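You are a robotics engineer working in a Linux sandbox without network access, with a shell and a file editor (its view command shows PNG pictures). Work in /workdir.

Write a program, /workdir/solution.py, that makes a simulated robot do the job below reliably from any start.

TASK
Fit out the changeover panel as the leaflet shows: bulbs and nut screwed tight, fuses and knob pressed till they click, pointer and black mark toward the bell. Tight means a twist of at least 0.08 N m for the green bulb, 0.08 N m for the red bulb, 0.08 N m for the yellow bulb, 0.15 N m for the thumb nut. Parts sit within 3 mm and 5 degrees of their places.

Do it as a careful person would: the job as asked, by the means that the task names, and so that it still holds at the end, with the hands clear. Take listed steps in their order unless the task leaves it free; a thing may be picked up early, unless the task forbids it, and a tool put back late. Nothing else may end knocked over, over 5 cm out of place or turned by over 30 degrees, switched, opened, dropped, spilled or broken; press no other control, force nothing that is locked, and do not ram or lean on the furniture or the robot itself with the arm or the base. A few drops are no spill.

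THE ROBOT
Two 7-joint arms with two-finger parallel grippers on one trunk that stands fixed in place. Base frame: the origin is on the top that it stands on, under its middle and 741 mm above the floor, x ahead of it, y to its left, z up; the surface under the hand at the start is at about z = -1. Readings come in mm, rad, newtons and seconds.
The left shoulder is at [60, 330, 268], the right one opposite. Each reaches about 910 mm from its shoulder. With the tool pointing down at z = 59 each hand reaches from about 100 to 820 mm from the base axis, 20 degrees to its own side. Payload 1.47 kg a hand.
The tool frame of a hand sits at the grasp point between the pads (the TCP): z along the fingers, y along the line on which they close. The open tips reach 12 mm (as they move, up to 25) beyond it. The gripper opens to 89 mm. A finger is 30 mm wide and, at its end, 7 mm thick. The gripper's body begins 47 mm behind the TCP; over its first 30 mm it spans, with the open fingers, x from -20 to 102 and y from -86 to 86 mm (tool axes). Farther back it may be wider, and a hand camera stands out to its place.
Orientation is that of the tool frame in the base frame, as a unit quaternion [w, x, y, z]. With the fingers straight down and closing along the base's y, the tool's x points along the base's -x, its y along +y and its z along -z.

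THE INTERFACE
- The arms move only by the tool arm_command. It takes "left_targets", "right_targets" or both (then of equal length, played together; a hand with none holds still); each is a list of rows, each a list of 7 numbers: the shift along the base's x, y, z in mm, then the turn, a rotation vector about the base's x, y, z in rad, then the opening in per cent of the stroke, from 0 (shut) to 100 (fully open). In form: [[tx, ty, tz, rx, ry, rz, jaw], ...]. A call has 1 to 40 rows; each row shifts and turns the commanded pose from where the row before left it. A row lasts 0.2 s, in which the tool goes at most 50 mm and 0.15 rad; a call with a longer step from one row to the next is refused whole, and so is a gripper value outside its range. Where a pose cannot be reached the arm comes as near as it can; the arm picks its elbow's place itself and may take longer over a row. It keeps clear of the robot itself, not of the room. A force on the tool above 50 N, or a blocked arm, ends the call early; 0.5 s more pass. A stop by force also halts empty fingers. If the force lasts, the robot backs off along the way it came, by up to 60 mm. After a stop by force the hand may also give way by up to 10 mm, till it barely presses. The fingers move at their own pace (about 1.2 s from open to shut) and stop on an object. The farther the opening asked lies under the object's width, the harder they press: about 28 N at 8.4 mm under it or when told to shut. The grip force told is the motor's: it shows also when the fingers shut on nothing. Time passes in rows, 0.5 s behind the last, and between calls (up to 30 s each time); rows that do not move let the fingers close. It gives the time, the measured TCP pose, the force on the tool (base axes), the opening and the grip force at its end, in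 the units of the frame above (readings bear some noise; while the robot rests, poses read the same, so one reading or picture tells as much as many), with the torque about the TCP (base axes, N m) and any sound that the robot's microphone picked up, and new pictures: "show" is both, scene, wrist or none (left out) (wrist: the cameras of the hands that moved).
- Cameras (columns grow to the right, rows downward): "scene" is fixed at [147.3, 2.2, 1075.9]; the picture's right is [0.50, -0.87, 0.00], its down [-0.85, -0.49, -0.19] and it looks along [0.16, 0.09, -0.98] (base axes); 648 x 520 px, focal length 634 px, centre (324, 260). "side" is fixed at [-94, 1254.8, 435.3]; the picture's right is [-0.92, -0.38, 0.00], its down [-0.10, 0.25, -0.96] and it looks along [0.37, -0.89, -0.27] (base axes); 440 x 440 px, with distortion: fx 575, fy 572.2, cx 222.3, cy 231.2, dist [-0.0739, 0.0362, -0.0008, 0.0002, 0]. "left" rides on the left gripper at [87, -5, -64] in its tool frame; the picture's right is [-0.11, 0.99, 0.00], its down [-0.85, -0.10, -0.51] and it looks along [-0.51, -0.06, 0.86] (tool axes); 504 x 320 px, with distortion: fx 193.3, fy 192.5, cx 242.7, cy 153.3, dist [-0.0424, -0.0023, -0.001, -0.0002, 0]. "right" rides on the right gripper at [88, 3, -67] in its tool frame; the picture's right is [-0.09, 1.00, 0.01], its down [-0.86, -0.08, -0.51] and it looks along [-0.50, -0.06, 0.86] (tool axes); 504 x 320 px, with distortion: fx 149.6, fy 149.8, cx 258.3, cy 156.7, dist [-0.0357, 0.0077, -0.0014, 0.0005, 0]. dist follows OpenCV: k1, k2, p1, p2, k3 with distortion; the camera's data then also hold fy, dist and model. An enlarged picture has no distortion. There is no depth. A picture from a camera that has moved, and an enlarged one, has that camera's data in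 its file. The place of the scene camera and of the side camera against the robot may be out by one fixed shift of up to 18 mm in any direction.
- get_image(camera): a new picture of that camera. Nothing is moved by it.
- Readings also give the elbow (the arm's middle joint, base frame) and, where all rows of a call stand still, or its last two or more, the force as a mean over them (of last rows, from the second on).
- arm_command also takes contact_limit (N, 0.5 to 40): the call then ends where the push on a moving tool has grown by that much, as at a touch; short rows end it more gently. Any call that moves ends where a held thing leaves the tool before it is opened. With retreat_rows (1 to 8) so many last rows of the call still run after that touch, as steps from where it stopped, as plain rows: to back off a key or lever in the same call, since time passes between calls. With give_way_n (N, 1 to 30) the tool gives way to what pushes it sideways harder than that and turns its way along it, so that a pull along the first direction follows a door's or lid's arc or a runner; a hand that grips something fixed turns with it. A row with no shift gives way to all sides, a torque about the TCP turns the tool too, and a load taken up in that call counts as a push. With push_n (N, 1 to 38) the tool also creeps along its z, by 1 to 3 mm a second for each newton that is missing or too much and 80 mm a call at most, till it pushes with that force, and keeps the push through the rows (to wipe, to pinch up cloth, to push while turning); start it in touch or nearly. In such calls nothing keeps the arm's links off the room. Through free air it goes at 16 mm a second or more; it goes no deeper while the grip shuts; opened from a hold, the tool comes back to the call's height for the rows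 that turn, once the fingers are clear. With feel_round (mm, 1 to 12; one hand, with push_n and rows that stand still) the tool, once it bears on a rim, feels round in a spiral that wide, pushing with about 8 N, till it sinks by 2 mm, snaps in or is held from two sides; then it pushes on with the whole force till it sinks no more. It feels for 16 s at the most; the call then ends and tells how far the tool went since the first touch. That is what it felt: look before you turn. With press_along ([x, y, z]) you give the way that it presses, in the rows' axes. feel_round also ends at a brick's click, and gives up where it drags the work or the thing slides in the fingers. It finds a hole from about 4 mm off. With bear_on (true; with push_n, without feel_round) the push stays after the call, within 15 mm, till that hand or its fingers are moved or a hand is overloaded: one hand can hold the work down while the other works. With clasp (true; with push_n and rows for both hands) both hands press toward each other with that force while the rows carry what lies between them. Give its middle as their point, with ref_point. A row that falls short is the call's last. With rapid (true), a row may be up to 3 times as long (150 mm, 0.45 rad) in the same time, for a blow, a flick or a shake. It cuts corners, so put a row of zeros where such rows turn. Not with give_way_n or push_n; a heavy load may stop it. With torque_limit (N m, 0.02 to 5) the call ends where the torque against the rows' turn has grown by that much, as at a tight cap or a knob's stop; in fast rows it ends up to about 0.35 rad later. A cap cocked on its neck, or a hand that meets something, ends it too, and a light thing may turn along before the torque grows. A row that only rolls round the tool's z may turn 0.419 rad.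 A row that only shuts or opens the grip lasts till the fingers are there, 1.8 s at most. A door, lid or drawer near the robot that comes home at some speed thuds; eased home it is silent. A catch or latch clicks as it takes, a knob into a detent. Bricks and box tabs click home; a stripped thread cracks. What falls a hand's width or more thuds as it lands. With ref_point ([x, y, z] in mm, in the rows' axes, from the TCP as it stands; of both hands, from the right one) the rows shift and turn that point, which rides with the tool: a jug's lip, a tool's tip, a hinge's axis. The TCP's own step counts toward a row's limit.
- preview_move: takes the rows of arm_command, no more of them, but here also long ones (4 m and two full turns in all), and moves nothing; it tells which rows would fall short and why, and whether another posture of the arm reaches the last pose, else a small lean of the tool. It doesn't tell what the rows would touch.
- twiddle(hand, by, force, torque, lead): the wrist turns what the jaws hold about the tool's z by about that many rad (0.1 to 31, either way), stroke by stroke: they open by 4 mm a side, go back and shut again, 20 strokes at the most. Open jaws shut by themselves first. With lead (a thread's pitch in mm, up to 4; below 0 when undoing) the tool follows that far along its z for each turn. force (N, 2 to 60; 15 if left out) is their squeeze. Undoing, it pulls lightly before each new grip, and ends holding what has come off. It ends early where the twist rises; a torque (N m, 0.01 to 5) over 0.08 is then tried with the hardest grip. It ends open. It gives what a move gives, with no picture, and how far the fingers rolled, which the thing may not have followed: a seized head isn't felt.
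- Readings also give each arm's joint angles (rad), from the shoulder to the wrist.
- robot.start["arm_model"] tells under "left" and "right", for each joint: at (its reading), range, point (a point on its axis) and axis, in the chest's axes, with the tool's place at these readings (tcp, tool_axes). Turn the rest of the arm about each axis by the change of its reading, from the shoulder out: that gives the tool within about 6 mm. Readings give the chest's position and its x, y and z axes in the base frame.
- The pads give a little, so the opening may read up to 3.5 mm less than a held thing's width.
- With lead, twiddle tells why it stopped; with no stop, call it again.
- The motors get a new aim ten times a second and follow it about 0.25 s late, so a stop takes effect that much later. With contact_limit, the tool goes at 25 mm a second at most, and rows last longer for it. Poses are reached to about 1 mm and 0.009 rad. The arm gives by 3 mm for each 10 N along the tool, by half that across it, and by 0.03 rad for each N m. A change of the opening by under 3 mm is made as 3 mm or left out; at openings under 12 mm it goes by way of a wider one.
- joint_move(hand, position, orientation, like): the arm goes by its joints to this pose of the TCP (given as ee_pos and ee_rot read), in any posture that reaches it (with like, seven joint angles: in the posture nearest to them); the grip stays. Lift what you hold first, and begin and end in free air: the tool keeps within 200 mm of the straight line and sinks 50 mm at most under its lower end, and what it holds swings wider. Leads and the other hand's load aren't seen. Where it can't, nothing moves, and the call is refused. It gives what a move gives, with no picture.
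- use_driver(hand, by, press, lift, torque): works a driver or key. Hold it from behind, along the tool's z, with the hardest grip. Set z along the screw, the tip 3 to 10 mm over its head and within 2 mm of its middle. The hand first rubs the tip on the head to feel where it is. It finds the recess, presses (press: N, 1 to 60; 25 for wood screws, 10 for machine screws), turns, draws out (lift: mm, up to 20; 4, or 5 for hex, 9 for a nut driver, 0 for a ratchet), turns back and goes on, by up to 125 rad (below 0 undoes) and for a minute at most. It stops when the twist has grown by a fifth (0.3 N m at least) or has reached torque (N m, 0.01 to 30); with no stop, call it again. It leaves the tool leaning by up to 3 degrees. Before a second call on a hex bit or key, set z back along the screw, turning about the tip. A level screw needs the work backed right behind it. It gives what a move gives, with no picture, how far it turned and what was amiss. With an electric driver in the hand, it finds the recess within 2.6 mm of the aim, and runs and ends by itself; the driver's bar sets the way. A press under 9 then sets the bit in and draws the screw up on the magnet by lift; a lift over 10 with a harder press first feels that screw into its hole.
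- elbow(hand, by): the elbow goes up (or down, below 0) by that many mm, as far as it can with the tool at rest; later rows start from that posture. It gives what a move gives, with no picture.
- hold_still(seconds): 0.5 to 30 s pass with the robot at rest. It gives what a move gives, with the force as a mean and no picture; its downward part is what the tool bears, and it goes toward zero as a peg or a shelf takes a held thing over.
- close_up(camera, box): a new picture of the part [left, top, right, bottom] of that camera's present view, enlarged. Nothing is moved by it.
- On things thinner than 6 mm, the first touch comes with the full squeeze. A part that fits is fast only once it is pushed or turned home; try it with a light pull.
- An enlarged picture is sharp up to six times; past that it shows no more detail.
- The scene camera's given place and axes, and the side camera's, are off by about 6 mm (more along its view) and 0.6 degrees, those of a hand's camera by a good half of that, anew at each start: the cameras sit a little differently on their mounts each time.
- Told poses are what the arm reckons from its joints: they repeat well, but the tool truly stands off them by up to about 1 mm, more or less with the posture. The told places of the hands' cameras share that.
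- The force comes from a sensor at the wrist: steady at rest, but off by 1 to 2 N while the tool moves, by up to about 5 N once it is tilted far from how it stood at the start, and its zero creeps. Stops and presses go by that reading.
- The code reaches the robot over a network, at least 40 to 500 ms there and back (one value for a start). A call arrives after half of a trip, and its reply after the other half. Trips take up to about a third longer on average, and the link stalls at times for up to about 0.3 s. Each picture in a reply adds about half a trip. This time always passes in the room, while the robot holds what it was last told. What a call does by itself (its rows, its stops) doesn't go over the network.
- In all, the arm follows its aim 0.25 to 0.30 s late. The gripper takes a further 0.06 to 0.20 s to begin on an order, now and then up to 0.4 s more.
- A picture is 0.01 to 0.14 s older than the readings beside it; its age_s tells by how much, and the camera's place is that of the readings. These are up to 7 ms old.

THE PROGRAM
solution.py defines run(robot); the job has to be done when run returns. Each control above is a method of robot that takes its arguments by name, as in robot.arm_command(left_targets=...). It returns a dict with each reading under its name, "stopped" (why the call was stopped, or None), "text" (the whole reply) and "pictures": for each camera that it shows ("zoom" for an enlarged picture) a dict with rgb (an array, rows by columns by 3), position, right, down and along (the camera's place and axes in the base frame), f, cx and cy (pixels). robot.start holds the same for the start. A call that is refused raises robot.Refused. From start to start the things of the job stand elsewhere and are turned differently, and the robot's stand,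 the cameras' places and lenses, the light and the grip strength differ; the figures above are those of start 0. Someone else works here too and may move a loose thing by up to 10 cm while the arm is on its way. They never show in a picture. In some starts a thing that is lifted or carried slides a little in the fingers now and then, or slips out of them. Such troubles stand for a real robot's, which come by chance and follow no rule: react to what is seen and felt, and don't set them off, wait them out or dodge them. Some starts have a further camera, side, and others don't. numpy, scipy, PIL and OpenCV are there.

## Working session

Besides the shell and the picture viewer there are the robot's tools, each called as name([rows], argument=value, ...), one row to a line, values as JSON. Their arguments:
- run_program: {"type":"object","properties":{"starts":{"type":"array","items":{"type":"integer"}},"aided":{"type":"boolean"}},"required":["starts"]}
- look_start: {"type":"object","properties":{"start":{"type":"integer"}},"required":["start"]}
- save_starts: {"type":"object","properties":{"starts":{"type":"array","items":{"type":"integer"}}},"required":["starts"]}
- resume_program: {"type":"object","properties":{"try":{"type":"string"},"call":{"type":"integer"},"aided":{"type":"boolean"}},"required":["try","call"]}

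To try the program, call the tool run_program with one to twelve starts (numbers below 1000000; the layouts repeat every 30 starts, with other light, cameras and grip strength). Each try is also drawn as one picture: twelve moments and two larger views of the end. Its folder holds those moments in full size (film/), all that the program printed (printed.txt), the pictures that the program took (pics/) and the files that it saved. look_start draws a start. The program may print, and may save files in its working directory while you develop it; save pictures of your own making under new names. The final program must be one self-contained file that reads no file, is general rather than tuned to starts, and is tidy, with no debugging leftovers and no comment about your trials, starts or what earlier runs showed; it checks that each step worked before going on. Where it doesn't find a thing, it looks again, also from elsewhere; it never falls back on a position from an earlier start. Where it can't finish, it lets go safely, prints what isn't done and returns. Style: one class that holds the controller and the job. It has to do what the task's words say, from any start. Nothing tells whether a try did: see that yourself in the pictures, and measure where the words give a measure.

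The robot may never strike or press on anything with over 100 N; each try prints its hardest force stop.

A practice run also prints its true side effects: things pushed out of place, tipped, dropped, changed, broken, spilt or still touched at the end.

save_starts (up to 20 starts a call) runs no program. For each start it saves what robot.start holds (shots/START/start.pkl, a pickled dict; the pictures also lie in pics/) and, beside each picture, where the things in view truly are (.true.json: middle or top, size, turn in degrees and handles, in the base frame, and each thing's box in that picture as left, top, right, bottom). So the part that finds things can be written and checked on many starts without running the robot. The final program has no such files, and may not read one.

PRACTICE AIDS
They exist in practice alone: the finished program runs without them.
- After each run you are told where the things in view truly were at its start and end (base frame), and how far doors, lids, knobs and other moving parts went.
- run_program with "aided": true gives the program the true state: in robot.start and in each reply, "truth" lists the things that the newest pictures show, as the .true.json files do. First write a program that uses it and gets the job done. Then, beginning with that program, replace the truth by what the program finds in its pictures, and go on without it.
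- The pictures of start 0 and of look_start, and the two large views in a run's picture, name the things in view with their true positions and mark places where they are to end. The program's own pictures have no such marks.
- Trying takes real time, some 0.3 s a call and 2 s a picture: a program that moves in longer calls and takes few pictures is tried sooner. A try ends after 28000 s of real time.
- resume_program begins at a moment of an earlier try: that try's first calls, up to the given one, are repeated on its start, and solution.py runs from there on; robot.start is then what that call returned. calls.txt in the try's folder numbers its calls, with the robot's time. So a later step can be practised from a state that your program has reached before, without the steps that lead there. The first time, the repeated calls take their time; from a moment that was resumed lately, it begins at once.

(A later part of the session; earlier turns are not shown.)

```bash
cd /workdir && ls -la && cat build.sh && wc -l src/*.py dev/*.py
```

```text
total 96
drwxr-xr-x  9 agent agent  4096 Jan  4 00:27 .
drwxr-xr-x 22 root  root   4096 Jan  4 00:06 ..
drwxr-xr-x  2 agent agent  4096 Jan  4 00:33 __pycache__
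-rwxr-xr-x  1 agent agent    92 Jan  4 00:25 build.sh
drwxr-xr-x  2 agent agent  4096 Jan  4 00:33 dev
drwxr-xr-x  2 agent agent  4096 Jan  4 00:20 pics
drwxr-xr-x  9 agent agent  4096 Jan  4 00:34 runs
drwxr-xr-x 22 agent agent  4096 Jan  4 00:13 shots
-rw-r--r--  1 agent agent 47470 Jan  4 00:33 solution.py
drwxr-xr-x  2 agent agent  4096 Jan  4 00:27 src
drwxr-xr-x  3 agent agent  4096 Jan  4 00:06 start0
-rw-r--r--  1 agent agent   906 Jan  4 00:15 survey.py
#!/bin/bash
cd /workdir; cat src/*.py "$@" > solution.py; python3 -m py_compile solution.py
  109 src/a_head.py
   84 src/b_kit.py
  257 src/c_vision.py
  148 src/d_arm.py
  174 src/e_motion.py
  113 src/f_look.py
   13 dev/balls.py
   32 dev/dbg.py
   24 dev/det.py
    9 dev/e1.py
   18 dev/e2.py
   18 dev/lib.py
   44 dev/measure.py
   29 dev/measure2.py
   16 dev/t.py
   21 dev/tri.py
   44 dev/xlib.py
 1153 total
```

```bash
cd /workdir && cat src/a_head.py src/b_kit.py
```

```text
"""Fits out the changeover panel with two arms, in the order of its leaflet.

Lengths are in mm, angles in rad unless a name says degrees, and a pose is a 4 x 4 matrix.
The functions model the kit, the cameras and the arms; the class Fitter does the job.
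"""
import itertools
import re
from types import SimpleNamespace

import cv2
import numpy as np
from scipy import ndimage
from scipy.spatial import ConvexHull
from scipy.spatial.transform import Rotation

# ---------------------------------------------------------------- poses

X, Y, Z = np.eye(3)
DOWN = np.diag([-1.0, 1.0, -1.0, 1.0])


def shift(*offset):
    pose = np.eye(4)
    pose[:3, 3] = offset
    return pose


def spin(vector):
    pose = np.eye(4)
    pose[:3, :3] = cv2.Rodrigues(np.array(vector, float))[0]
    return pose


def turn(axis, degrees):
    return spin(axis * np.radians(degrees))


def inverse(pose):
    back = np.eye(4)
    back[:3, :3] = pose[:3, :3].T
    back[:3, 3] = -pose[:3, :3].T @ pose[:3, 3]
    return back


def apply(pose, points):
    return np.asarray(points, float) @ pose[:3, :3].T + pose[:3, 3]


def nudged(pose, step):
    """The pose shifted by step[:3] and turned about its own origin by step[3:], in outer axes."""
    moved = spin(step[3:6]) @ pose
    moved[:3, 3] = pose[:3, 3] + step[:3]
    return moved


def step_to(start, goal):
    """The step that nudges start into goal."""
    rotation = Rotation.from_matrix(goal[:3, :3] @ start[:3, :3].T).as_rotvec()
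    return np.r_[goal[:3, 3] - start[:3, 3], rotation]


def norm(vectors):
    return np.linalg.norm(vectors, axis=-1)


def heading(vector):
    return np.degrees(np.arctan2(vector[1], vector[0]))


def degrees_between(a, b):
    return np.degrees(np.arccos(np.clip(np.dot(a, b) / norm(a) / norm(b), -1, 1)))


def raised(pose, height):
    return shift(0, 0, height) @ pose


# ---------------------------------------------------------------- shapes

def box(width, length, bottom, top, x=0.0, y=0.0, rounding=0.0):
    """Corner points of a box, or of a flat rectangle where bottom and top agree."""
    half = np.array([width, length, top - bottom]) / 2
    signs = np.array(list(itertools.product((-1, 1), repeat=3)))
    bulges = np.array(list(itertools.product((0, 1), repeat=3))[1:], float)
    bulges *= rounding / norm(bulges)[:, None]
    points = (signs[:, None] * (half - rounding + bulges)).reshape(-1, 3)
    return (points if rounding else points[::len(bulges)]) + [x, y, (top + bottom) / 2]


def lathe(*profile, x=0.0, y=0.0, sides=32):
    """Points of a round body from its (radius, height) pairs; one pair makes a flat disc."""
    angles = np.arange(sides) * 2 * np.pi / sides
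    return np.vstack([np.c_[x + r * np.cos(angles), y + r * np.sin(angles), np.full(sides, z)]
                      for r, z in profile])


def hull_planes(points):
    """Rows [normal, offset] of a convex body's faces; a point inside gives values below zero."""
    return np.unique(ConvexHull(points).equations.round(3), axis=0)


def shape(solids, marks=(), hidden=()):
    """A model made of convex solids, flat marks on them, and solids that only hide things."""
    pieces = [*solids, *marks]
    ends = np.cumsum([len(piece) for piece in pieces])
    return SimpleNamespace(points=np.vstack(pieces), spans=list(zip([0, *ends], ends)),
                           solids=[*solids, *hidden],
                           hulls=[hull_planes(solid) for solid in (*solids, *hidden)])


# ---------------------------------------------------------------- the kit

# The panel's frame: origin under its middle, y from the fuses toward the lamps and the bell.
COLUMNS = {"green": -124.8, "red": -57.8, "yellow": 9.2}
BOARD_TOP, BASE_TOP, SOCKET_TOP, COVER_TOP, SHOULDER_TOP, STUD_TOP = 22, 42, 49, 52, 52, 65
BASE_Y, SOCKET_Y = -50, 70
SWITCH, POST = {"x": 108, "y": -50}, {"x": 108, "y": 64}


def panel_shape():
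    solids = [box(330, 220, 0, BOARD_TOP, rounding=2),
              box(46.4, 58.4, BOARD_TOP - 2, 48, rounding=1.5, **SWITCH),
              lathe((3, 48), (3, 63.6), (1.9, STUD_TOP), sides=16, **SWITCH),
              lathe((17, BOARD_TOP), (17, 40), **POST),
              lathe((7, 40), (7, SHOULDER_TOP), **POST),
              lathe((2.9, SHOULDER_TOP), (2.9, 63.6), (1.9, STUD_TOP), sides=16, **POST)]
    marks = [lathe((17, 40), **POST), lathe((7, SHOULDER_TOP), **POST)]
    marks += [lathe((3, 48.2), x=SWITCH["x"] + dx, y=SWITCH["y"] + dy, sides=16)
              for dx in (-14, 0, 14) for dy in (-20, 20)]
    for x in COLUMNS.values():
        socket = {"x": x, "y": SOCKET_Y}
        solids += [lathe((22, BOARD_TOP), (22, 26), (14.5, 31), **socket),
                   lathe((14, 31), (14, SOCKET_TOP), **socket),
                   box(32, 72, BOARD_TOP, BASE_TOP - 0.2, x, BASE_Y)]
        marks += [lathe((22, 26), **socket), lathe((14, SOCKET_TOP), **socket),
                  lathe((8, SOCKET_TOP), **socket),
                  box(32, 72, BASE_TOP - 0.2, BASE_TOP - 0.2, x, BASE_Y),
                  box(10.6, 44.4, BASE_TOP - 0.2, BASE_TOP - 0.2, x, BASE_Y)]
        marks += [lathe((2.5, BASE_TOP + 0.2), x=x, y=BASE_Y + dy, sides=16) for dy in (-31, 31)]
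    return shape(solids, marks)


LEAFLET_LEAN = shift(0, -76, 0) @ turn(X, 60)
# Each part's frame: origin under its middle and z up, as it sits on the panel.
SHAPES = {
    "panel": panel_shape(),
    "leaflet": shape([apply(LEAFLET_LEAN, box(420, 304, -2, 0, 0, 152))]),
    "bulb block": shape([box(45, 200, 0, 24)],
                        [box(45, 200, 24, 24), *(lathe((7.4, 24), y=y) for y in (-68, 0, 68))]),
    "grooved block": shape([box(44, 210, 0, 19)], [box(16.5, 210, 19, 19, x) for x in (-13.75, 13.75)]),
    "fuse": shape([box(10, 44, 0, 12, rounding=1), box(22, 52, 12, 20, rounding=1.8),
                   box(16.2, 40, 20, 36, rounding=2.8)]),
    "cover": shape([box(54, 66, 0, 30)],
                   [box(54, 66, 30, 30), lathe((4.4, 30)), box(7, 12, 30.2, 30.2, 0, 25.6),
                    *(box(7, 7, 30.2, 30.2, x, y) for x, y in ((22, 0), (-22, 0), (0, -25)))]),
    "knob": shape([lathe((15.1, 0), (15.1, 5)), box(12, 32, 4, 21.2, rounding=1.2)],
                  [box(4.2, 14.2, 21.4, 21.4, 0, 8)]),
    "gong": shape([lathe((28.1, 0), (28, 10), (25.8, 14), (18, 17.3), (10, 19.2), (3.2, 20), sides=48)],
                  [lathe((3.2, 20))]),
    "nut": shape([lathe((11.4, 0), (11.4, 14))], [lathe((11.4, 14)), lathe((3.1, 14)), lathe((3.1, 0))]),
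    "bulb": shape([lathe((5.9, 0), (6.9, 1), (6.9, 15.2)), lathe((11, 15.2), (14.1, 23.4)),
                   lathe((14.1, 23.4), (14.1, 53), (13.6, 56), (10.8, 59.5), (5.6, 60.7))]),
}

# Points of each part and the colour that shows there; a bulb's glass has the bulb's own colour.
TINTS = {
    "fuse": {"yellow": [(0, -12, 4), (0, 12, 4)], "pale": [(0, -10, 30), (0, 10, 30), (0, 23, 16), (0, -23, 16)]},
    "cover": {"red": [(0, -25, 30)], "green": [(-22, 0, 30)], "yellow": [(22, 0, 30)]},
    "knob": {"pale": [(0, 5, 21.3), (0, 11, 21.3)], "dark": [(0, -5, 21), (0, -11, 21)]},
    "gong": {},
    "nut": {"yellow": [(7, 0, 13), (-7, 0, 13), (0, 7, 13), (0, -7, 13)]},
    "bulb": {None: [(0, 0, 36), (0, 0, 44), (0, 0, 52)]},
}
ON_SIDE = turn(Y, -90)


def lying(kind, attitude, yaws):
    """Poses of a thing that rests on the origin in an attitude, turned by each of yaws degrees."""
    points = apply(attitude, SHAPES[kind].points)
    low, high = points.min(0), points.max(0)
    return [turn(Z, yaw) @ shift(*-(low + high)[:2] / 2, -low[2]) @ attitude for yaw in yaws]


def stances(kind):
    """The poses in which a thing may lie on the table."""
    yaws = [0] if kind in ("gong", "nut") else range(0, 180, 3) if "block" in kind else range(0, 360, 10)
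    return lying(kind, ON_SIDE if kind in ("fuse", "bulb") else np.eye(4), yaws)


def middle_of(kind, pose):
    points = SHAPES[kind].points
    return apply(pose, (points.min(0) + points.max(0)) / 2)
```

```bash
cd /workdir && cat src/c_vision.py
```

```text
# ---------------------------------------------------------------- fitting shapes to pictures

def camera_pose(picture):
    pose = shift(*picture["position"])
    u, _, vt = np.linalg.svd(np.array([picture["right"], picture["down"], picture["along"]]).T)
    pose[:3, :3] = u @ vt
    return pose


def make_view(picture, pose, screens=()):
    """An enlarged picture with its camera's pose and the convex solids (camera frame) in its way."""
    rgb = np.asarray(picture["rgb"], np.float32)
    tone = cv2.GaussianBlur(np.log(rgb + 30), (0, 0), 0.8)
    return SimpleNamespace(rgb=rgb, tone=tone, pose=pose, f=picture["f"],
                           centre=np.array([picture["cx"], picture["cy"]]) - 0.5,
                           size=np.array(rgb.shape[1::-1]),
                           screens=[hull_planes(screen) for screen in screens])


def project(view, points):
    """Pixels of points that are given in the camera's frame."""
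    return view.centre + view.f * points[..., :2] / np.maximum(points[..., 2:], 5.0)


def pixels_of(view, points):
    return project(view, apply(inverse(view.pose), points))


def in_picture(view, pixels, margin=3):
    return ((pixels > margin) & (pixels < view.size - 1 - margin)).all(-1)


def sample(image, pixels):
    grid = np.asarray(pixels, np.float32).reshape(len(pixels), -1, 2)
    values = cv2.remap(image, grid, None, cv2.INTER_LINEAR, borderMode=cv2.BORDER_REPLICATE)
    return values.reshape(pixels.shape[:-1] + image.shape[2:])


def behind(hulls, eye, points, skin):
    """Which points a convex solid, shrunk by skin, hides from the eye."""
    hidden = np.zeros(len(points), bool)
    for planes in hulls:
        near = planes[:, :3] @ eye + planes[:, 3] + skin
        far = points @ planes[:, :3].T + planes[:, 3] + skin
        open_to_doubt = np.flatnonzero(~((near > 0) & (far > 0)).any(1))
        far = far[open_to_doubt]
        crossing = near / (near - far + 1e-12)
        enter = np.where(near > 0, crossing, 0).max(1)
        leave = np.where(far > 0, crossing, 1).min(1)
        hidden[open_to_doubt[enter < leave]] = True
    return hidden


def outline(model, placed, view, spacing=4.0):
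    """Samples along the visible edges of a model that is placed in the camera's frame."""
    seen = apply(placed, model.points)
    pixels = project(view, seen)
    firsts, seconds, shares, pieces = [], [], [], []
    for piece, (low, high) in enumerate(model.spans):
        ring = low + cv2.convexHull(pixels[low:high].astype(np.float32), returnPoints=False)[:, 0]
        after = np.roll(ring, -1)
        lengths = np.minimum(norm(pixels[after] - pixels[ring]), 1500.0) + 1e-9
        run = np.cumsum(lengths)
        count = max(8, int(run[-1] / spacing))
        stations = (np.arange(count) + 0.5) * run[-1] / count
        side = np.searchsorted(run, stations)
        firsts.append(ring[side])
        seconds.append(after[side])
        shares.append(1 - (run[side] - stations) / lengths[side])
        pieces.append(np.full(count, piece))
    first, second, share, piece = map(np.concatenate, (firsts, seconds, shares, pieces))
    points = seen[first] + share[:, None] * (seen[second] - seen[first])
    keep = in_picture(view, project(view, points)) & (np.minimum(seen[first, 2], seen[second, 2]) > 5)
    back = inverse(placed)
    keep[keep] = ~behind(model.hulls, back[:3, 3], apply(back, points[keep]), 0.15)
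    keep[keep] = ~behind(view.screens, np.zeros(3), points[keep], 0.0)
    along = (pixels[second] - pixels[first])[keep]
    normals = np.c_[along[:, 1], -along[:, 0]] / (norm(along)[:, None] + 1e-9)
    return SimpleNamespace(first=first[keep], second=second[keep], share=share[keep, None],
                           piece=piece[keep], normals=normals, pixels=project(view, points[keep]),
                           scale=view.f / points[keep, 2])


def nearest_edges(view, edges, reach):
    """For each sample, the offset (pixels) and strength (0 to 1) of the best edge across it."""
    reach = np.maximum(reach * edges.scale, 1.5)[:, None]
    half = int(min(reach.max(), 40)) + 2
    offsets = np.arange(-half, half + 0.1, 0.5)
    tangents = edges.normals[:, ::-1] * [1, -1]
    line = edges.pixels[:, None] + offsets[:, None] * edges.normals[:, None]
    tone = sum(sample(view.tone, line + k * tangents[:, None]) for k in (-1.5, 0, 1.5)) / 3
    slope = norm(tone[:, 2:] - tone[:, :-2])
    before, here, after = slope[:, :-2], slope[:, 1:-1], slope[:, 2:]
    offsets = offsets[2:-2]
    strength = np.clip(here - 0.015, 0, None) / (here + 0.08) * ((here >= before) & (here > after))
    merit = strength * np.exp(-0.5 * (offsets / reach) ** 2) * (np.abs(offsets) <= reach + 0.5)
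    best = np.arange(len(merit)), merit.argmax(1)
    bend = np.minimum(before[best] - 2 * here[best] + after[best], -1e-9)
    fine = np.clip(0.25 * (before[best] - after[best]) / bend, -0.25, 0.25)
    return offsets[best[1]] + fine, strength[best] * (merit[best] > 0)


def adjust(sightings, spread, reaches, spacing=4.0):
    """Finds the unknowns that lay model edges on picture edges.

    sightings(unknowns) lists (model, its pose in the camera's frame, view); the unknowns start
    at zero and are believed within spread. Edges are sought as far (mm) as each of reaches in
    turn. Gives the unknowns and, for each sighting, how well it matches, from 0 to 1.
    """
    spread = np.asarray(spread, float)
    free = np.flatnonzero(spread)
    unknowns = np.zeros(len(spread))

    def misses(values, targets):
        found = []
        for (model, placed, view), (edges, goal, _) in zip(sightings(values), targets):
            points = model.points[edges.first] * (1 - edges.share) + model.points[edges.second] * edges.share
            found.append((project(view, apply(placed, points)) * edges.normals).sum(1) - goal)
        return found

    for reach in reaches:
        targets = []
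        for model, placed, view in sightings(unknowns):
            edges = outline(model, placed, view, spacing)
            offset, strength = nearest_edges(view, edges, reach) if len(edges.pixels) else np.zeros((2, 0))
            targets.append((edges, (edges.pixels * edges.normals).sum(1) + offset, strength))
        miss = np.concatenate(misses(unknowns, targets))
        strength = np.concatenate([target[2] for target in targets])
        width = np.maximum(0.3 * reach * np.concatenate([target[0].scale for target in targets]), 0.5)
        slopes = np.array([np.concatenate(misses(unknowns + 1e-3 * spread * (np.arange(len(spread)) == k),
                                                 targets)) - miss for k in free]).T / 1e-3
        step = np.zeros(len(free))
        for _ in range(5):
            weight = 0.2 * strength / width ** 2 / (1 + ((miss + slopes @ step) / width / 2) ** 2) ** 2
            step = -np.linalg.solve(slopes.T * weight @ slopes + np.eye(len(free)),
                                    slopes.T @ (weight * miss) + unknowns[free] / spread[free])
        unknowns[free] += step * spread[free]
    matches = [np.sum(np.minimum(2 * target[2], 1) * np.exp(-0.5 * (miss / 1.2) ** 2)) / max(len(miss), 25)
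               for miss, target in zip(misses(unknowns, targets), targets)]
    return unknowns, matches


def fit_pose(model, pose, views, spread, reaches, axes=np.eye(4)):
    """Refines a pose, free by spread along and about the given axes. Also gives the match."""
    middle = shift(*(model.points.min(0) + model.points.max(0)) / 2)
    start, back = inverse(axes) @ pose @ middle, inverse(middle)

    def posed(step):
        return axes @ nudged(start, step) @ back

    step, matches = adjust(lambda step: [(model, inverse(view.pose) @ posed(step), view) for view in views],
                           spread, reaches, spacing=3.0)
    return posed(step), float(np.mean(matches))


def plan_view(view, spot, extent, grain):
    """The view turned straight down and cut to a square around spot, grain mm to the pixel.

    Its field holds the edges' doubled directions, each of a length up to 1.
    """
    pose = shift(*view.pose[:3, 3]) @ DOWN
    local = apply(inverse(pose), spot)
    half = int(extent / grain)
    plan = SimpleNamespace(pose=pose, f=local[2] / grain, centre=half - local[:2] / grain,
                           size=np.array([2 * half + 1] * 2), screens=[])
    steps = (np.arange(4 * half + 2) - 0.5) * grain / 2 - half * grain
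    pixels = pixels_of(view, spot + np.stack(np.broadcast_arrays(-steps, steps[:, None], 0), -1))
    coarseness = view.f / norm(local) * grain / 4
    tone = sample(cv2.GaussianBlur(view.tone, (0, 0), coarseness) if coarseness > 0.8 else view.tone, pixels)
    dx, dy = (cv2.Sobel(tone, -1, *order) / 4 for order in ((1, 0), (0, 1)))
    power = (dx * dx + dy * dy).sum(2)
    field = np.dstack([(dx * dx - dy * dy).sum(2), 2 * (dx * dy).sum(2)])
    field *= (in_picture(view, pixels) / (power + 0.015))[..., None]
    plan.field = cv2.resize(cv2.GaussianBlur(field, (0, 0), 1.0), tuple(plan.size),
                            interpolation=cv2.INTER_AREA)
    return plan


def search(model, stances, view, spot, radius, grain=1.5, count=1):
    """The likeliest (score, pose) of a model within radius of spot, lying in one of the stances."""
    points = apply(stances[0], model.points)
    height = (points[:, 2].min() + points[:, 2].max()) / 2
    middle = np.array(spot, float) + height * Z
    lean = norm((middle - view.pose[:3, 3])[:2]) / max(view.pose[2, 3] - middle[2], 1)
    size = 1.15 * norm(points[:, :2]).max() + min(lean, 3) * np.ptp(points[:, 2]) / 2 + 5 * grain
    plan = plan_view(view, middle, radius + size, grain)
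    room = int(radius / grain)
    scores = []
    for stance in stances:
        edges = outline(model, inverse(plan.pose) @ shift(*spot) @ stance, plan, spacing=1.0)
        doubled = (edges.normals[:, 0] + 1j * edges.normals[:, 1]) ** 2 / max(len(edges.pixels), 1)
        stencil = np.zeros((*(plan.size - 2 * room), 2), np.float32)
        column, row = np.clip(np.rint(edges.pixels).astype(int) - room, 0, len(stencil) - 1).T
        np.add.at(stencil, (row, column), np.c_[doubled.real, doubled.imag])
        scores.append(cv2.matchTemplate(plan.field, stencil, cv2.TM_CCORR))
    scores = np.array(scores)
    best = scores.max(0)
    peaks = np.argwhere(best == ndimage.maximum_filter(best, 15))
    peaks = peaks[np.argsort(-best[tuple(peaks.T)])[:count]]
    return [(best[row, column], shift(*(spot + grain * np.array([room - column, row - room, 0])))
             @ stances[scores[:, row, column].argmax()]) for row, column in peaks]


def tint_of(rgb):
    """The name of a colour that is given as a multiple of the table's."""
    red, green, blue = rgb
    if red > 1.7 * green and red > 1.5 * blue:
        return "red"
    if green > 1.3 * red and green > 1.1 * blue:
        return "green"
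    if min(red, green) > 1.3 * blue:
        return "yellow"
    return "pale" if rgb.mean() > 1.1 else "dark"


def tint_match(kind, colour, pose, view, grey):
    """The share of a part's visible colour points that have their colour in the view."""
    placed = inverse(view.pose) @ pose
    eye, agreed = inverse(placed)[:3, 3], []
    for tint, points in TINTS.get(kind, {}).items():
        for point in np.array(points, float):
            others = [planes for planes in SHAPES[kind].hulls if (planes @ [*point, 1]).max() > 0]
            seen = apply(placed, point[None])
            pixel = project(view, seen)
            if in_picture(view, pixel) & ~behind(others, eye, point[None], 0) & ~behind(view.screens, 0 * X, seen, 0):
                agreed.append(tint_of((sample(view.rgb, pixel)[0] + 4) / (grey + 4)) == (tint or colour))
    return np.mean(agreed) if agreed else 1.0


def table_grey(view, spot):
    """The table's colour around a spot on it: the median of the duller pixels there."""
    ring = np.vstack([lathe((radius, 0)) for radius in (35, 45, 60, 80)]) + spot
    pixels = np.clip(pixels_of(view, ring), 0, view.size - 1)
    colours = sample(view.rgb, pixels)
    dull = (np.ptp(colours, axis=1) < 0.3 * colours.max(1)) & (colours.mean(1) > 45) & (colours.mean(1) < 165)
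    return np.median(colours[dull if dull.any() else slice(None)], axis=0)


def detect(kind, view, spot, radius, count=3):
    """What looks like the thing, lying within radius of spot: each with pose, colour and worth."""
    found = []
    grain = 2.5 if "block" in kind else 1.5
    lean = 0.15 if kind == "fuse" else 0.01
    for score, pose in search(SHAPES[kind], stances(kind), view, spot, radius, grain, count):
        if score < 0.22:
            break
        middle = shift(*middle_of(kind, pose))
        grey = table_grey(view, np.r_[middle[:2, 3], spot[2]])
        for half_turn in (0, 180) if kind in ("cover", "knob") else (0,):
            start = middle @ turn(Z, half_turn) @ inverse(middle) @ pose
            fitted, match = fit_pose(SHAPES[kind], start, [view], [3, 3, 0.5, lean, lean, 0.15], (3, 2, 1.5, 1, 1))
            for colour in COLUMNS if kind == "bulb" else (None,):
                worth = match + score + tint_match(kind, colour, fitted, view, grey) - 1
                found.append(SimpleNamespace(kind=kind, colour=colour, pose=fitted, worth=worth))
    return sorted(found, key=lambda thing: -thing.worth)
```

```bash
cd /workdir && cat src/d_arm.py src/e_motion.py
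```

```text
# ---------------------------------------------------------------- arms and hands

STROKE = 88.8
# Balls that fill the right arm's links, which the left arm mirrors:
# (joints before the link, x, y, z from the shoulder at zero angles, radius).
LINK_BALLS = np.array([
    (0, 0, 0, -230, 50), (0, 0, 0, -175, 48), (0, 0, 0, -120, 48), (1, 0, 0, -60, 50),
    (1, 0, 0, 0, 52), (1, 0, 40, 0, 50),
    (2, 0, 80, 0, 50), (2, 0, 80, 55, 45), (2, 0, 50, 110, 48), (2, 0, 0, 135, 48), (2, 0, 0, 185, 46),
    (3, 15, 0, 240, 48), (3, 52, 0, 293, 50), (3, 52, -35, 293, 46),
    (4, 52, -75, 293, 44), (4, 20, -80, 330, 40), (4, -20, -65, 370, 46), (4, -25, 0, 385, 48),
    (4, -25, 0, 435, 44),
    (5, -25, -5, 485, 46), (5, -25, -50, 530, 38), (5, -25, -68, 585, 36), (5, -25, -62, 635, 42),
    (6, -25, -15, 635, 44), (6, -25, 30, 635, 44), (6, -63, 0, 635, 44), (6, -101, 0, 625, 46),
    (6, -101, 0, 665, 44), (6, -101, 0, 710, 44)], float)


def tip_reach(opening):
    """How far the fingertips stand beyond the TCP; their links swing them forward as they shut."""
    return np.sqrt(55.0 ** 2 - (35.5 - (STROKE - opening) / 2) ** 2) - 30.0


def make_arm(model, chest):
    """An arm's joint axes and tool pose at zero angles, in the base frame."""
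    tool = shift(*model["tcp"])
    tool[:3, :3] = Rotation.from_matrix(np.transpose(model["tool_axes"])).as_matrix()
    axes = np.array(model["axis"]) @ chest[:3, :3].T
    arm = SimpleNamespace(axes=axes / norm(axes)[:, None], points=apply(chest, model["point"]),
                          tool=chest @ tool, limits=np.array(model["range"]).T)
    links = link_poses(arm, -np.array([model["at"]]))[0]
    arm.axes = np.einsum("kij,kj->ki", links[:7, :3, :3], arm.axes)
    arm.points = np.array([apply(link, point) for link, point in zip(links, arm.points)])
    arm.tool = links[7] @ arm.tool
    arm.shoulder = arm.points[1]
    arm.side = np.sign(arm.shoulder[1])
    arm.balls = arm.shoulder + LINK_BALLS[:, 1:4] * [1, -arm.side, 1]
    return arm


def link_poses(arm, angles):
    """For each row of joint angles, how each of the eight links has moved from zero angles."""
    poses = np.tile(np.eye(4), (len(angles), 8, 1, 1))
    for joint, (axis, point) in enumerate(zip(arm.axes, arm.points)):
        cross = np.cross(np.eye(3), axis)
        angle = angles[:, joint, None, None]
        move = poses[:, 0].copy()
        move[:, :3, :3] += np.sin(angle) * cross + (1 - np.cos(angle)) * (cross @ cross)
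        move[:, :3, 3] = point - move[:, :3, :3] @ point
        poses[:, joint + 1] = poses[:, joint] @ move
    return poses


def tool_poses(arm, angles):
    return link_poses(arm, np.atleast_2d(angles))[:, 7] @ arm.tool


def link_centres(arm, angles):
    links = link_poses(arm, np.atleast_2d(angles))[:, LINK_BALLS[:, 0].astype(int)]
    return np.einsum("nbij,bj->nbi", links[..., :3, :3], arm.balls) + links[..., :3, 3]


def solve_joints(arm, goals, seeds, rounds=30):
    """Joint angles near the seeds that put the tool at the goal poses, and which of them do."""
    angles = np.array(seeds, float)
    ease = np.array([1, 1, 0.3, 1, 1, 1, 1])
    for _ in range(rounds):
        links = link_poses(arm, angles)
        tool = links[:, 7] @ arm.tool
        twist = Rotation.from_matrix(goals[:, :3, :3] @ tool[:, :3, :3].transpose(0, 2, 1)).as_rotvec()
        error = np.c_[(goals[:, :3, 3] - tool[:, :3, 3]) / 300, twist]
        axes = np.einsum("nkij,kj->nki", links[:, :7, :3, :3], arm.axes)
        pivots = np.einsum("nkij,kj->nki", links[:, :7, :3, :3], arm.points) + links[:, :7, :3, 3]
        rates = np.concatenate([np.cross(axes, tool[:, None, :3, 3] - pivots) / 300, axes], 2)
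        eased = rates * ease[:, None]
        step = (eased @ np.linalg.solve(rates.transpose(0, 2, 1) @ eased + 0.002 * np.eye(6),
                                        error[..., None]))[..., 0]
        angles += step * np.minimum(1, 0.4 / (np.abs(step).max(1, keepdims=True) + 1e-9))
        angles[:, :6] = np.clip(angles[:, :6], arm.limits[0, :6] + 0.08, arm.limits[1, :6] - 0.08)
    angles[:, 6] = (angles[:, 6] + np.pi) % (2 * np.pi) - np.pi
    return angles, (norm(error) < 0.002) & (np.abs(angles[:, 6]) < arm.limits[1, 6] - 0.15)


def seed_joints(arm, goals, swing):
    """Postures to start solving from: toward the wrist's goal, the elbow swung outward."""
    wrist = goals[:, :3, 3] - 247 * goals[:, :3, 2] - arm.shoulder
    seeds = np.tile([0, 0, -swing, 2.3, 0, 1.0, 0], (len(goals), 1))
    seeds[:, 0] = -arm.side * np.arctan2(wrist[:, 1], wrist[:, 0]) + swing
    seeds[:, 1] = (norm(wrist[:, :2]) - 480) / 280
    return seeds


def hand_balls(opening):
    """Balls (x, y, z, radius in the tool frame) that fill a hand; all but the fingers' are generous."""
    tip, gap = tip_reach(opening), opening / 2
    finger = [(x, gap + y, tip, 0) for x in (-15, 15) for y in (0, 6)]
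    finger += [(x, gap + 3.5, tip - z, 3.5) for x in (-11.5, -4, 4, 11.5) for z in (3.5, 10)]
    finger += [(x, gap + 5.5, tip - z, 6) for x in (-9, 0, 9) for z in (18, 28)]
    finger += [(x, gap + 10, tip - 43, 11) for x in (-6, 6)]
    finger += [(0, gap + 22, tip - 57, 17), (0, gap + 28, tip - 74, 19)]
    side = np.array(finger + [(0, 30, -66, 25), (0, 22, -95, 34), (0, 14, -130, 43), (-52, 12, -110, 28)])
    middle = [(0, 0, -66, 24), (0, 0, -170, 50), (96, 0, -74, 25), (70, 0, -97, 15), (50, 0, -115, 15)]
    return np.vstack([side, side * [1, -1, 1, 1], middle])


def hand_screens(opening):
    """Convex solids (tool frame) of a hand that its own camera cannot see through."""
    tip, gap = tip_reach(opening), opening / 2
    pad = box(32, 9, tip - 40, tip + 1, 0, gap + 3.7)
    link = np.vstack([box(20, 12, tip - 10, tip - 10, 0, gap + 7), box(34, 26, tip - 40, tip - 40, 0, gap + 12),
                      box(36, gap + 32, tip - 80, tip - 62, 0, gap / 2 + 28)])
    return [pad, pad * [1, -1, 1], link, link * [1, -1, 1], box(50, 108, -150, -44)]


# ---------------------------------------------------------------- obstacles

def obstacle(pose, points):
    """The upright box around points, or the cylinder where they are a round body."""
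    low, high = points.min(0), points.max(0)
    half = (high - low) / 2
    is_round = norm((points - low - half)[:, :2]).max() < 1.01 * half[:2].min()
    return inverse(pose @ shift(*(low + half))), half, is_round


def gaps(obstacles, points):
    """Distance from each point to the nearest obstacle, below zero inside one."""
    nearest = np.full(points.shape[:-1], 1e3)
    for into, half, is_round in obstacles:
        local = apply(into, points)
        over = np.abs(local) - half
        if is_round:
            over[..., 0], over[..., 1] = norm(local[..., :2]) - half[0], -1e3
        nearest = np.minimum(nearest, norm(np.maximum(over, 0)) + np.minimum(over.max(-1), 0))
    return nearest


def carried(poses, points):
    """The points (rows) as each of the poses places them."""
    return np.einsum("nij,bj->nbi", poses[:, :3, :3], points[:, :3]) + poses[:, None, :3, 3]


TRUNK = [obstacle(np.eye(4), lathe((53, 0), (53, 80))),
         obstacle(np.eye(4), box(194, 60, 75, 110, -12)),
         obstacle(shift(0, 0, 100) @ turn(Y, -14), box(60, 50, 0, 660)),
         obstacle(np.eye(4), box(170, 200, 700, 870, -120)),
         *(obstacle(shift(60, y, 0), foot) for y in (-330, 330)
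           for foot in (box(172, 172, -15, 8), lathe((65, 0), (65, 22))))]


# ---------------------------------------------------------------- the controller and the job

HANDS = ("left", "right")
PARKED = np.array([-1.35, -0.35, 0.0, 2.25, 0.0, 1.25, -1.5])


class Fitter:
    """Drives both arms, keeps track of where things lie, and fits the parts one after another."""

    def __init__(self, robot):
        self.robot = robot
        self.state = robot.start
        self.table = 0.0
        self.fixtures = {}
        self.parts = []
        self.held = dict.fromkeys(HANDS)
        self.jaws = {hand: self.width(hand) for hand in HANDS}
        chest = shift(*self.state["chest position"])
        self.arms = {hand: make_arm(self.state["arm_model"][hand], chest) for hand in HANDS}
        self.lenses = {name: self.state["pictures"].get(name) or robot.get_image(camera=name)["pictures"][name]
                       for name in (*HANDS, "scene")}
        self.mounts = {name: inverse(self.carrier(name)) @ camera_pose(lens)
                       for name, lens in self.lenses.items()}

    # ------------------------------------------------------------ readings

    def tool(self, hand):
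        pose = shift(*self.state[hand + "_ee_pos"])
        pose[:3, :3] = Rotation.from_quat(np.roll(self.state[hand + "_ee_rot"], -1)).as_matrix()
        return pose

    def carrier(self, camera):
        return self.tool(camera) if camera in HANDS else np.eye(4)

    def joints(self, hand):
        return np.array(self.state[hand + "_joint angles"])

    def width(self, hand):
        return self.state[hand + "_grip_width"]

    def force(self, hand):
        return np.array(self.state[hand + "_force"])

    # ------------------------------------------------------------ clearances and postures

    def obstacles(self, ignore=()):
        """All that stands on the table, but for the parts in the hands and those to ignore."""
        ignore = [id(part) for part in (*ignore, *self.held.values())]
        things = [(part.kind, part.pose) for part in self.parts if id(part) not in ignore]
        things += [(kind, pose) for kind, pose in self.fixtures.items() if kind != "leaflet"]
        return [obstacle(pose, solid) for kind, pose in things for solid in SHAPES[kind].solids] + self.tall()

    def tall(self):
        """The trunk, the leaflet and the wall behind it."""
        leaflet = self.fixtures.get("leaflet")
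        if leaflet is None:
            return [*TRUNK, obstacle(np.eye(4), box(400, 1000, 0, 270, 790))]
        return [*TRUNK, obstacle(leaflet @ LEAFLET_LEAN, box(432, 316, -80, 4, 0, 152)),
                obstacle(leaflet, box(3000, 400, 0, 2000, 0, 320))]

    def hand_room(self, poses, opening, obstacles, load=None):
        """How far the hand, with the load's balls, stays from table and obstacles at each pose."""
        balls = hand_balls(opening) if load is None else np.vstack([hand_balls(opening), load])
        centres = carried(poses, balls)
        return (np.minimum(gaps(obstacles, centres), centres[..., 2] - self.table) - balls[:, 3]).min(1)

    def arm_balls(self, hand, angles, opening):
        """Centres, radii and link numbers of the larger balls of an arm and its hand."""
        balls = hand_balls(opening)
        balls = balls[balls[:, 3] > 5]
        centres = np.concatenate([link_centres(self.arms[hand], angles),
                                  carried(tool_poses(self.arms[hand], angles), balls)], 1)
        return centres, np.r_[LINK_BALLS[:, 4], balls[:, 3]], np.r_[LINK_BALLS[:, 0], [7] * len(balls)]

    def arm_room(self, hand, angles, opening, other_angles=PARKED):
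        """How far the arm stays from the room, from itself and from the other arm in each posture."""
        centres, radii, links = self.arm_balls(hand, angles, opening)
        other = self.arm_balls(HANDS[hand == "left"], other_angles, STROKE)[0]

        def apart(mine, theirs, their_centres):
            spans = norm(centres[:, mine, None] - their_centres[:, None, theirs])
            return (spans - radii[mine, None] - radii[theirs]).min((1, 2))

        swung = (links > 1) & (links < 7)
        free = np.minimum(gaps(self.tall(), centres[:, swung]), centres[:, swung, 2] - self.table - 65)
        return np.min([(free - radii[swung]).min(1) - 5, apart(links > 4, links < 3, centres),
                       apart(links == 7, (links > 2) & (links < 6), centres) + 10,
                       apart(links > 2, radii > 20, other) - 10], 0)

    def postures(self, hand, poses, opening, lift=0.0):
        """For each pose, the best posture lift above it from which it is reached, and its cost."""
        arm, swings = self.arms[hand], (0.0, 0.8, -0.8)
        goals = np.concatenate([poses] * len(swings))
        low, fits = solve_joints(arm, goals, np.vstack([seed_joints(arm, poses, swing) for swing in swings]))
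        high, also = solve_joints(arm, raised(goals, lift), low, rounds=8)
        fits &= also & (np.abs(high - low).max(1) < 0.8)
        cost = np.full(len(goals), np.inf)
        if fits.any():
            room = np.minimum(self.arm_room(hand, low[fits], opening), self.arm_room(hand, high[fits], opening))
            slack = np.minimum(low[fits] - arm.limits[0], arm.limits[1] - low[fits])
            cost[fits] = (np.where(room > 0, np.exp(-room / 20), np.inf) + np.exp(-slack / 0.2).sum(1)
                          + 0.1 * (low[fits][:, [2, 4]] ** 2).sum(1) + 0.5 * np.exp(-(low[fits, 5] / 0.3) ** 2))
        best = cost.reshape(len(swings), -1).argmin(0) * len(poses) + np.arange(len(poses))
        return high[best], cost[best]

    def load_balls(self, hand):
        part = self.held[hand]
        if part is None:
            return None
        points = SHAPES[part.kind].points
        points = apply(part.in_hand, points[::max(1, len(points) // 40) | 1])
        return np.c_[points, np.full(len(points), 2.0)]

    def route(self, hand, goal):
        """Postures to pass through, the goal last, so that the arm touches nothing on its way."""
        arm, start, opening = self.arms[hand], self.joints(hand), self.width(hand)
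        obstacles, load, other = self.obstacles(), self.load_balls(hand), self.joints(HANDS[hand == "left"])

        def rooms(angles):
            return np.c_[self.hand_room(tool_poses(arm, angles), opening, obstacles, load),
                         self.arm_room(hand, angles, opening, other)]

        needed = np.minimum(rooms(np.array([start, goal])).min(0) - 3, [20, 8])

        def is_free(a, b):
            return (rooms(np.linspace(a, b, 3 + int(np.abs(b - a).max() / 0.04))) > needed).all()

        if is_free(start, goal):
            return [goal]
        middles = np.array([start + share * (goal - start) for share in (0.5, 0.25, 0.75)])
        ways = [[via] for height in (50, 110, 180)
                for via in solve_joints(arm, raised(tool_poses(arm, middles), height), middles, rounds=8)[0]]
        ends = np.array([start, goal])
        ways += [list(solve_joints(arm, raised(tool_poses(arm, ends), height), ends, rounds=8)[0])
                 for height in (80, 160, 240)]
        scatter = np.random.default_rng(0).normal(size=(300, 7)) * np.linspace(0.15, 0.9, 300)[:, None]
        detours = np.clip(middles[0] + scatter, arm.limits[0] + 0.1, arm.limits[1] - 0.1)
        ways += [[via] for via in detours[(rooms(detours) > needed + 10).all(1)]]
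        for way in ways:
            if all(is_free(a, b) for a, b in zip([start, *way], [*way, goal])):
                return [*way, goal]
        raise RuntimeError("no free way for the " + hand + " arm")

    # ------------------------------------------------------------ moving

    def rows(self, hand, steps, **options):
        jaw = min(100.0, 100 * self.jaws[hand] / STROKE)
        targets = [[*map(float, step), jaw] for step in steps]
        self.state = self.robot.arm_command(**{hand + "_targets": targets}, **options)

    def set_jaws(self, hand, opening):
        self.jaws[hand] = max(0.0, float(opening))
        self.rows(hand, np.zeros((2, 6)))

    def glide(self, hand, goal, pace=25.0, **options):
        """Moves the tool straight to a pose at up to pace mm a row; says whether nothing stopped it."""
        step = step_to(self.tool(hand), goal)
        count = int(min(40, max(norm(step[:3]) / pace, norm(step[3:]) / 0.1) + 1))
        self.rows(hand, [step / count] * count, **options)
        return not self.state["stopped"]

    def travel(self, hand, goal):
        """Goes by the joints to a posture, after the other arm has made way."""
        if goal is not PARKED:
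            self.travel(HANDS[hand == "left"], PARKED)
        if np.abs(self.joints(hand) - goal).max() < (0.2 if goal is PARKED else 0.002):
            return
        for posture in self.route(hand, goal):
            pose = tool_poses(self.arms[hand], posture)[0]
            quaternion = np.roll(Rotation.from_matrix(pose[:3, :3]).as_quat(), 1)
            self.state = self.robot.joint_move(hand=hand, position=pose[:3, 3].tolist(),
                                               orientation=quaternion.tolist(), like=posture.tolist())
```

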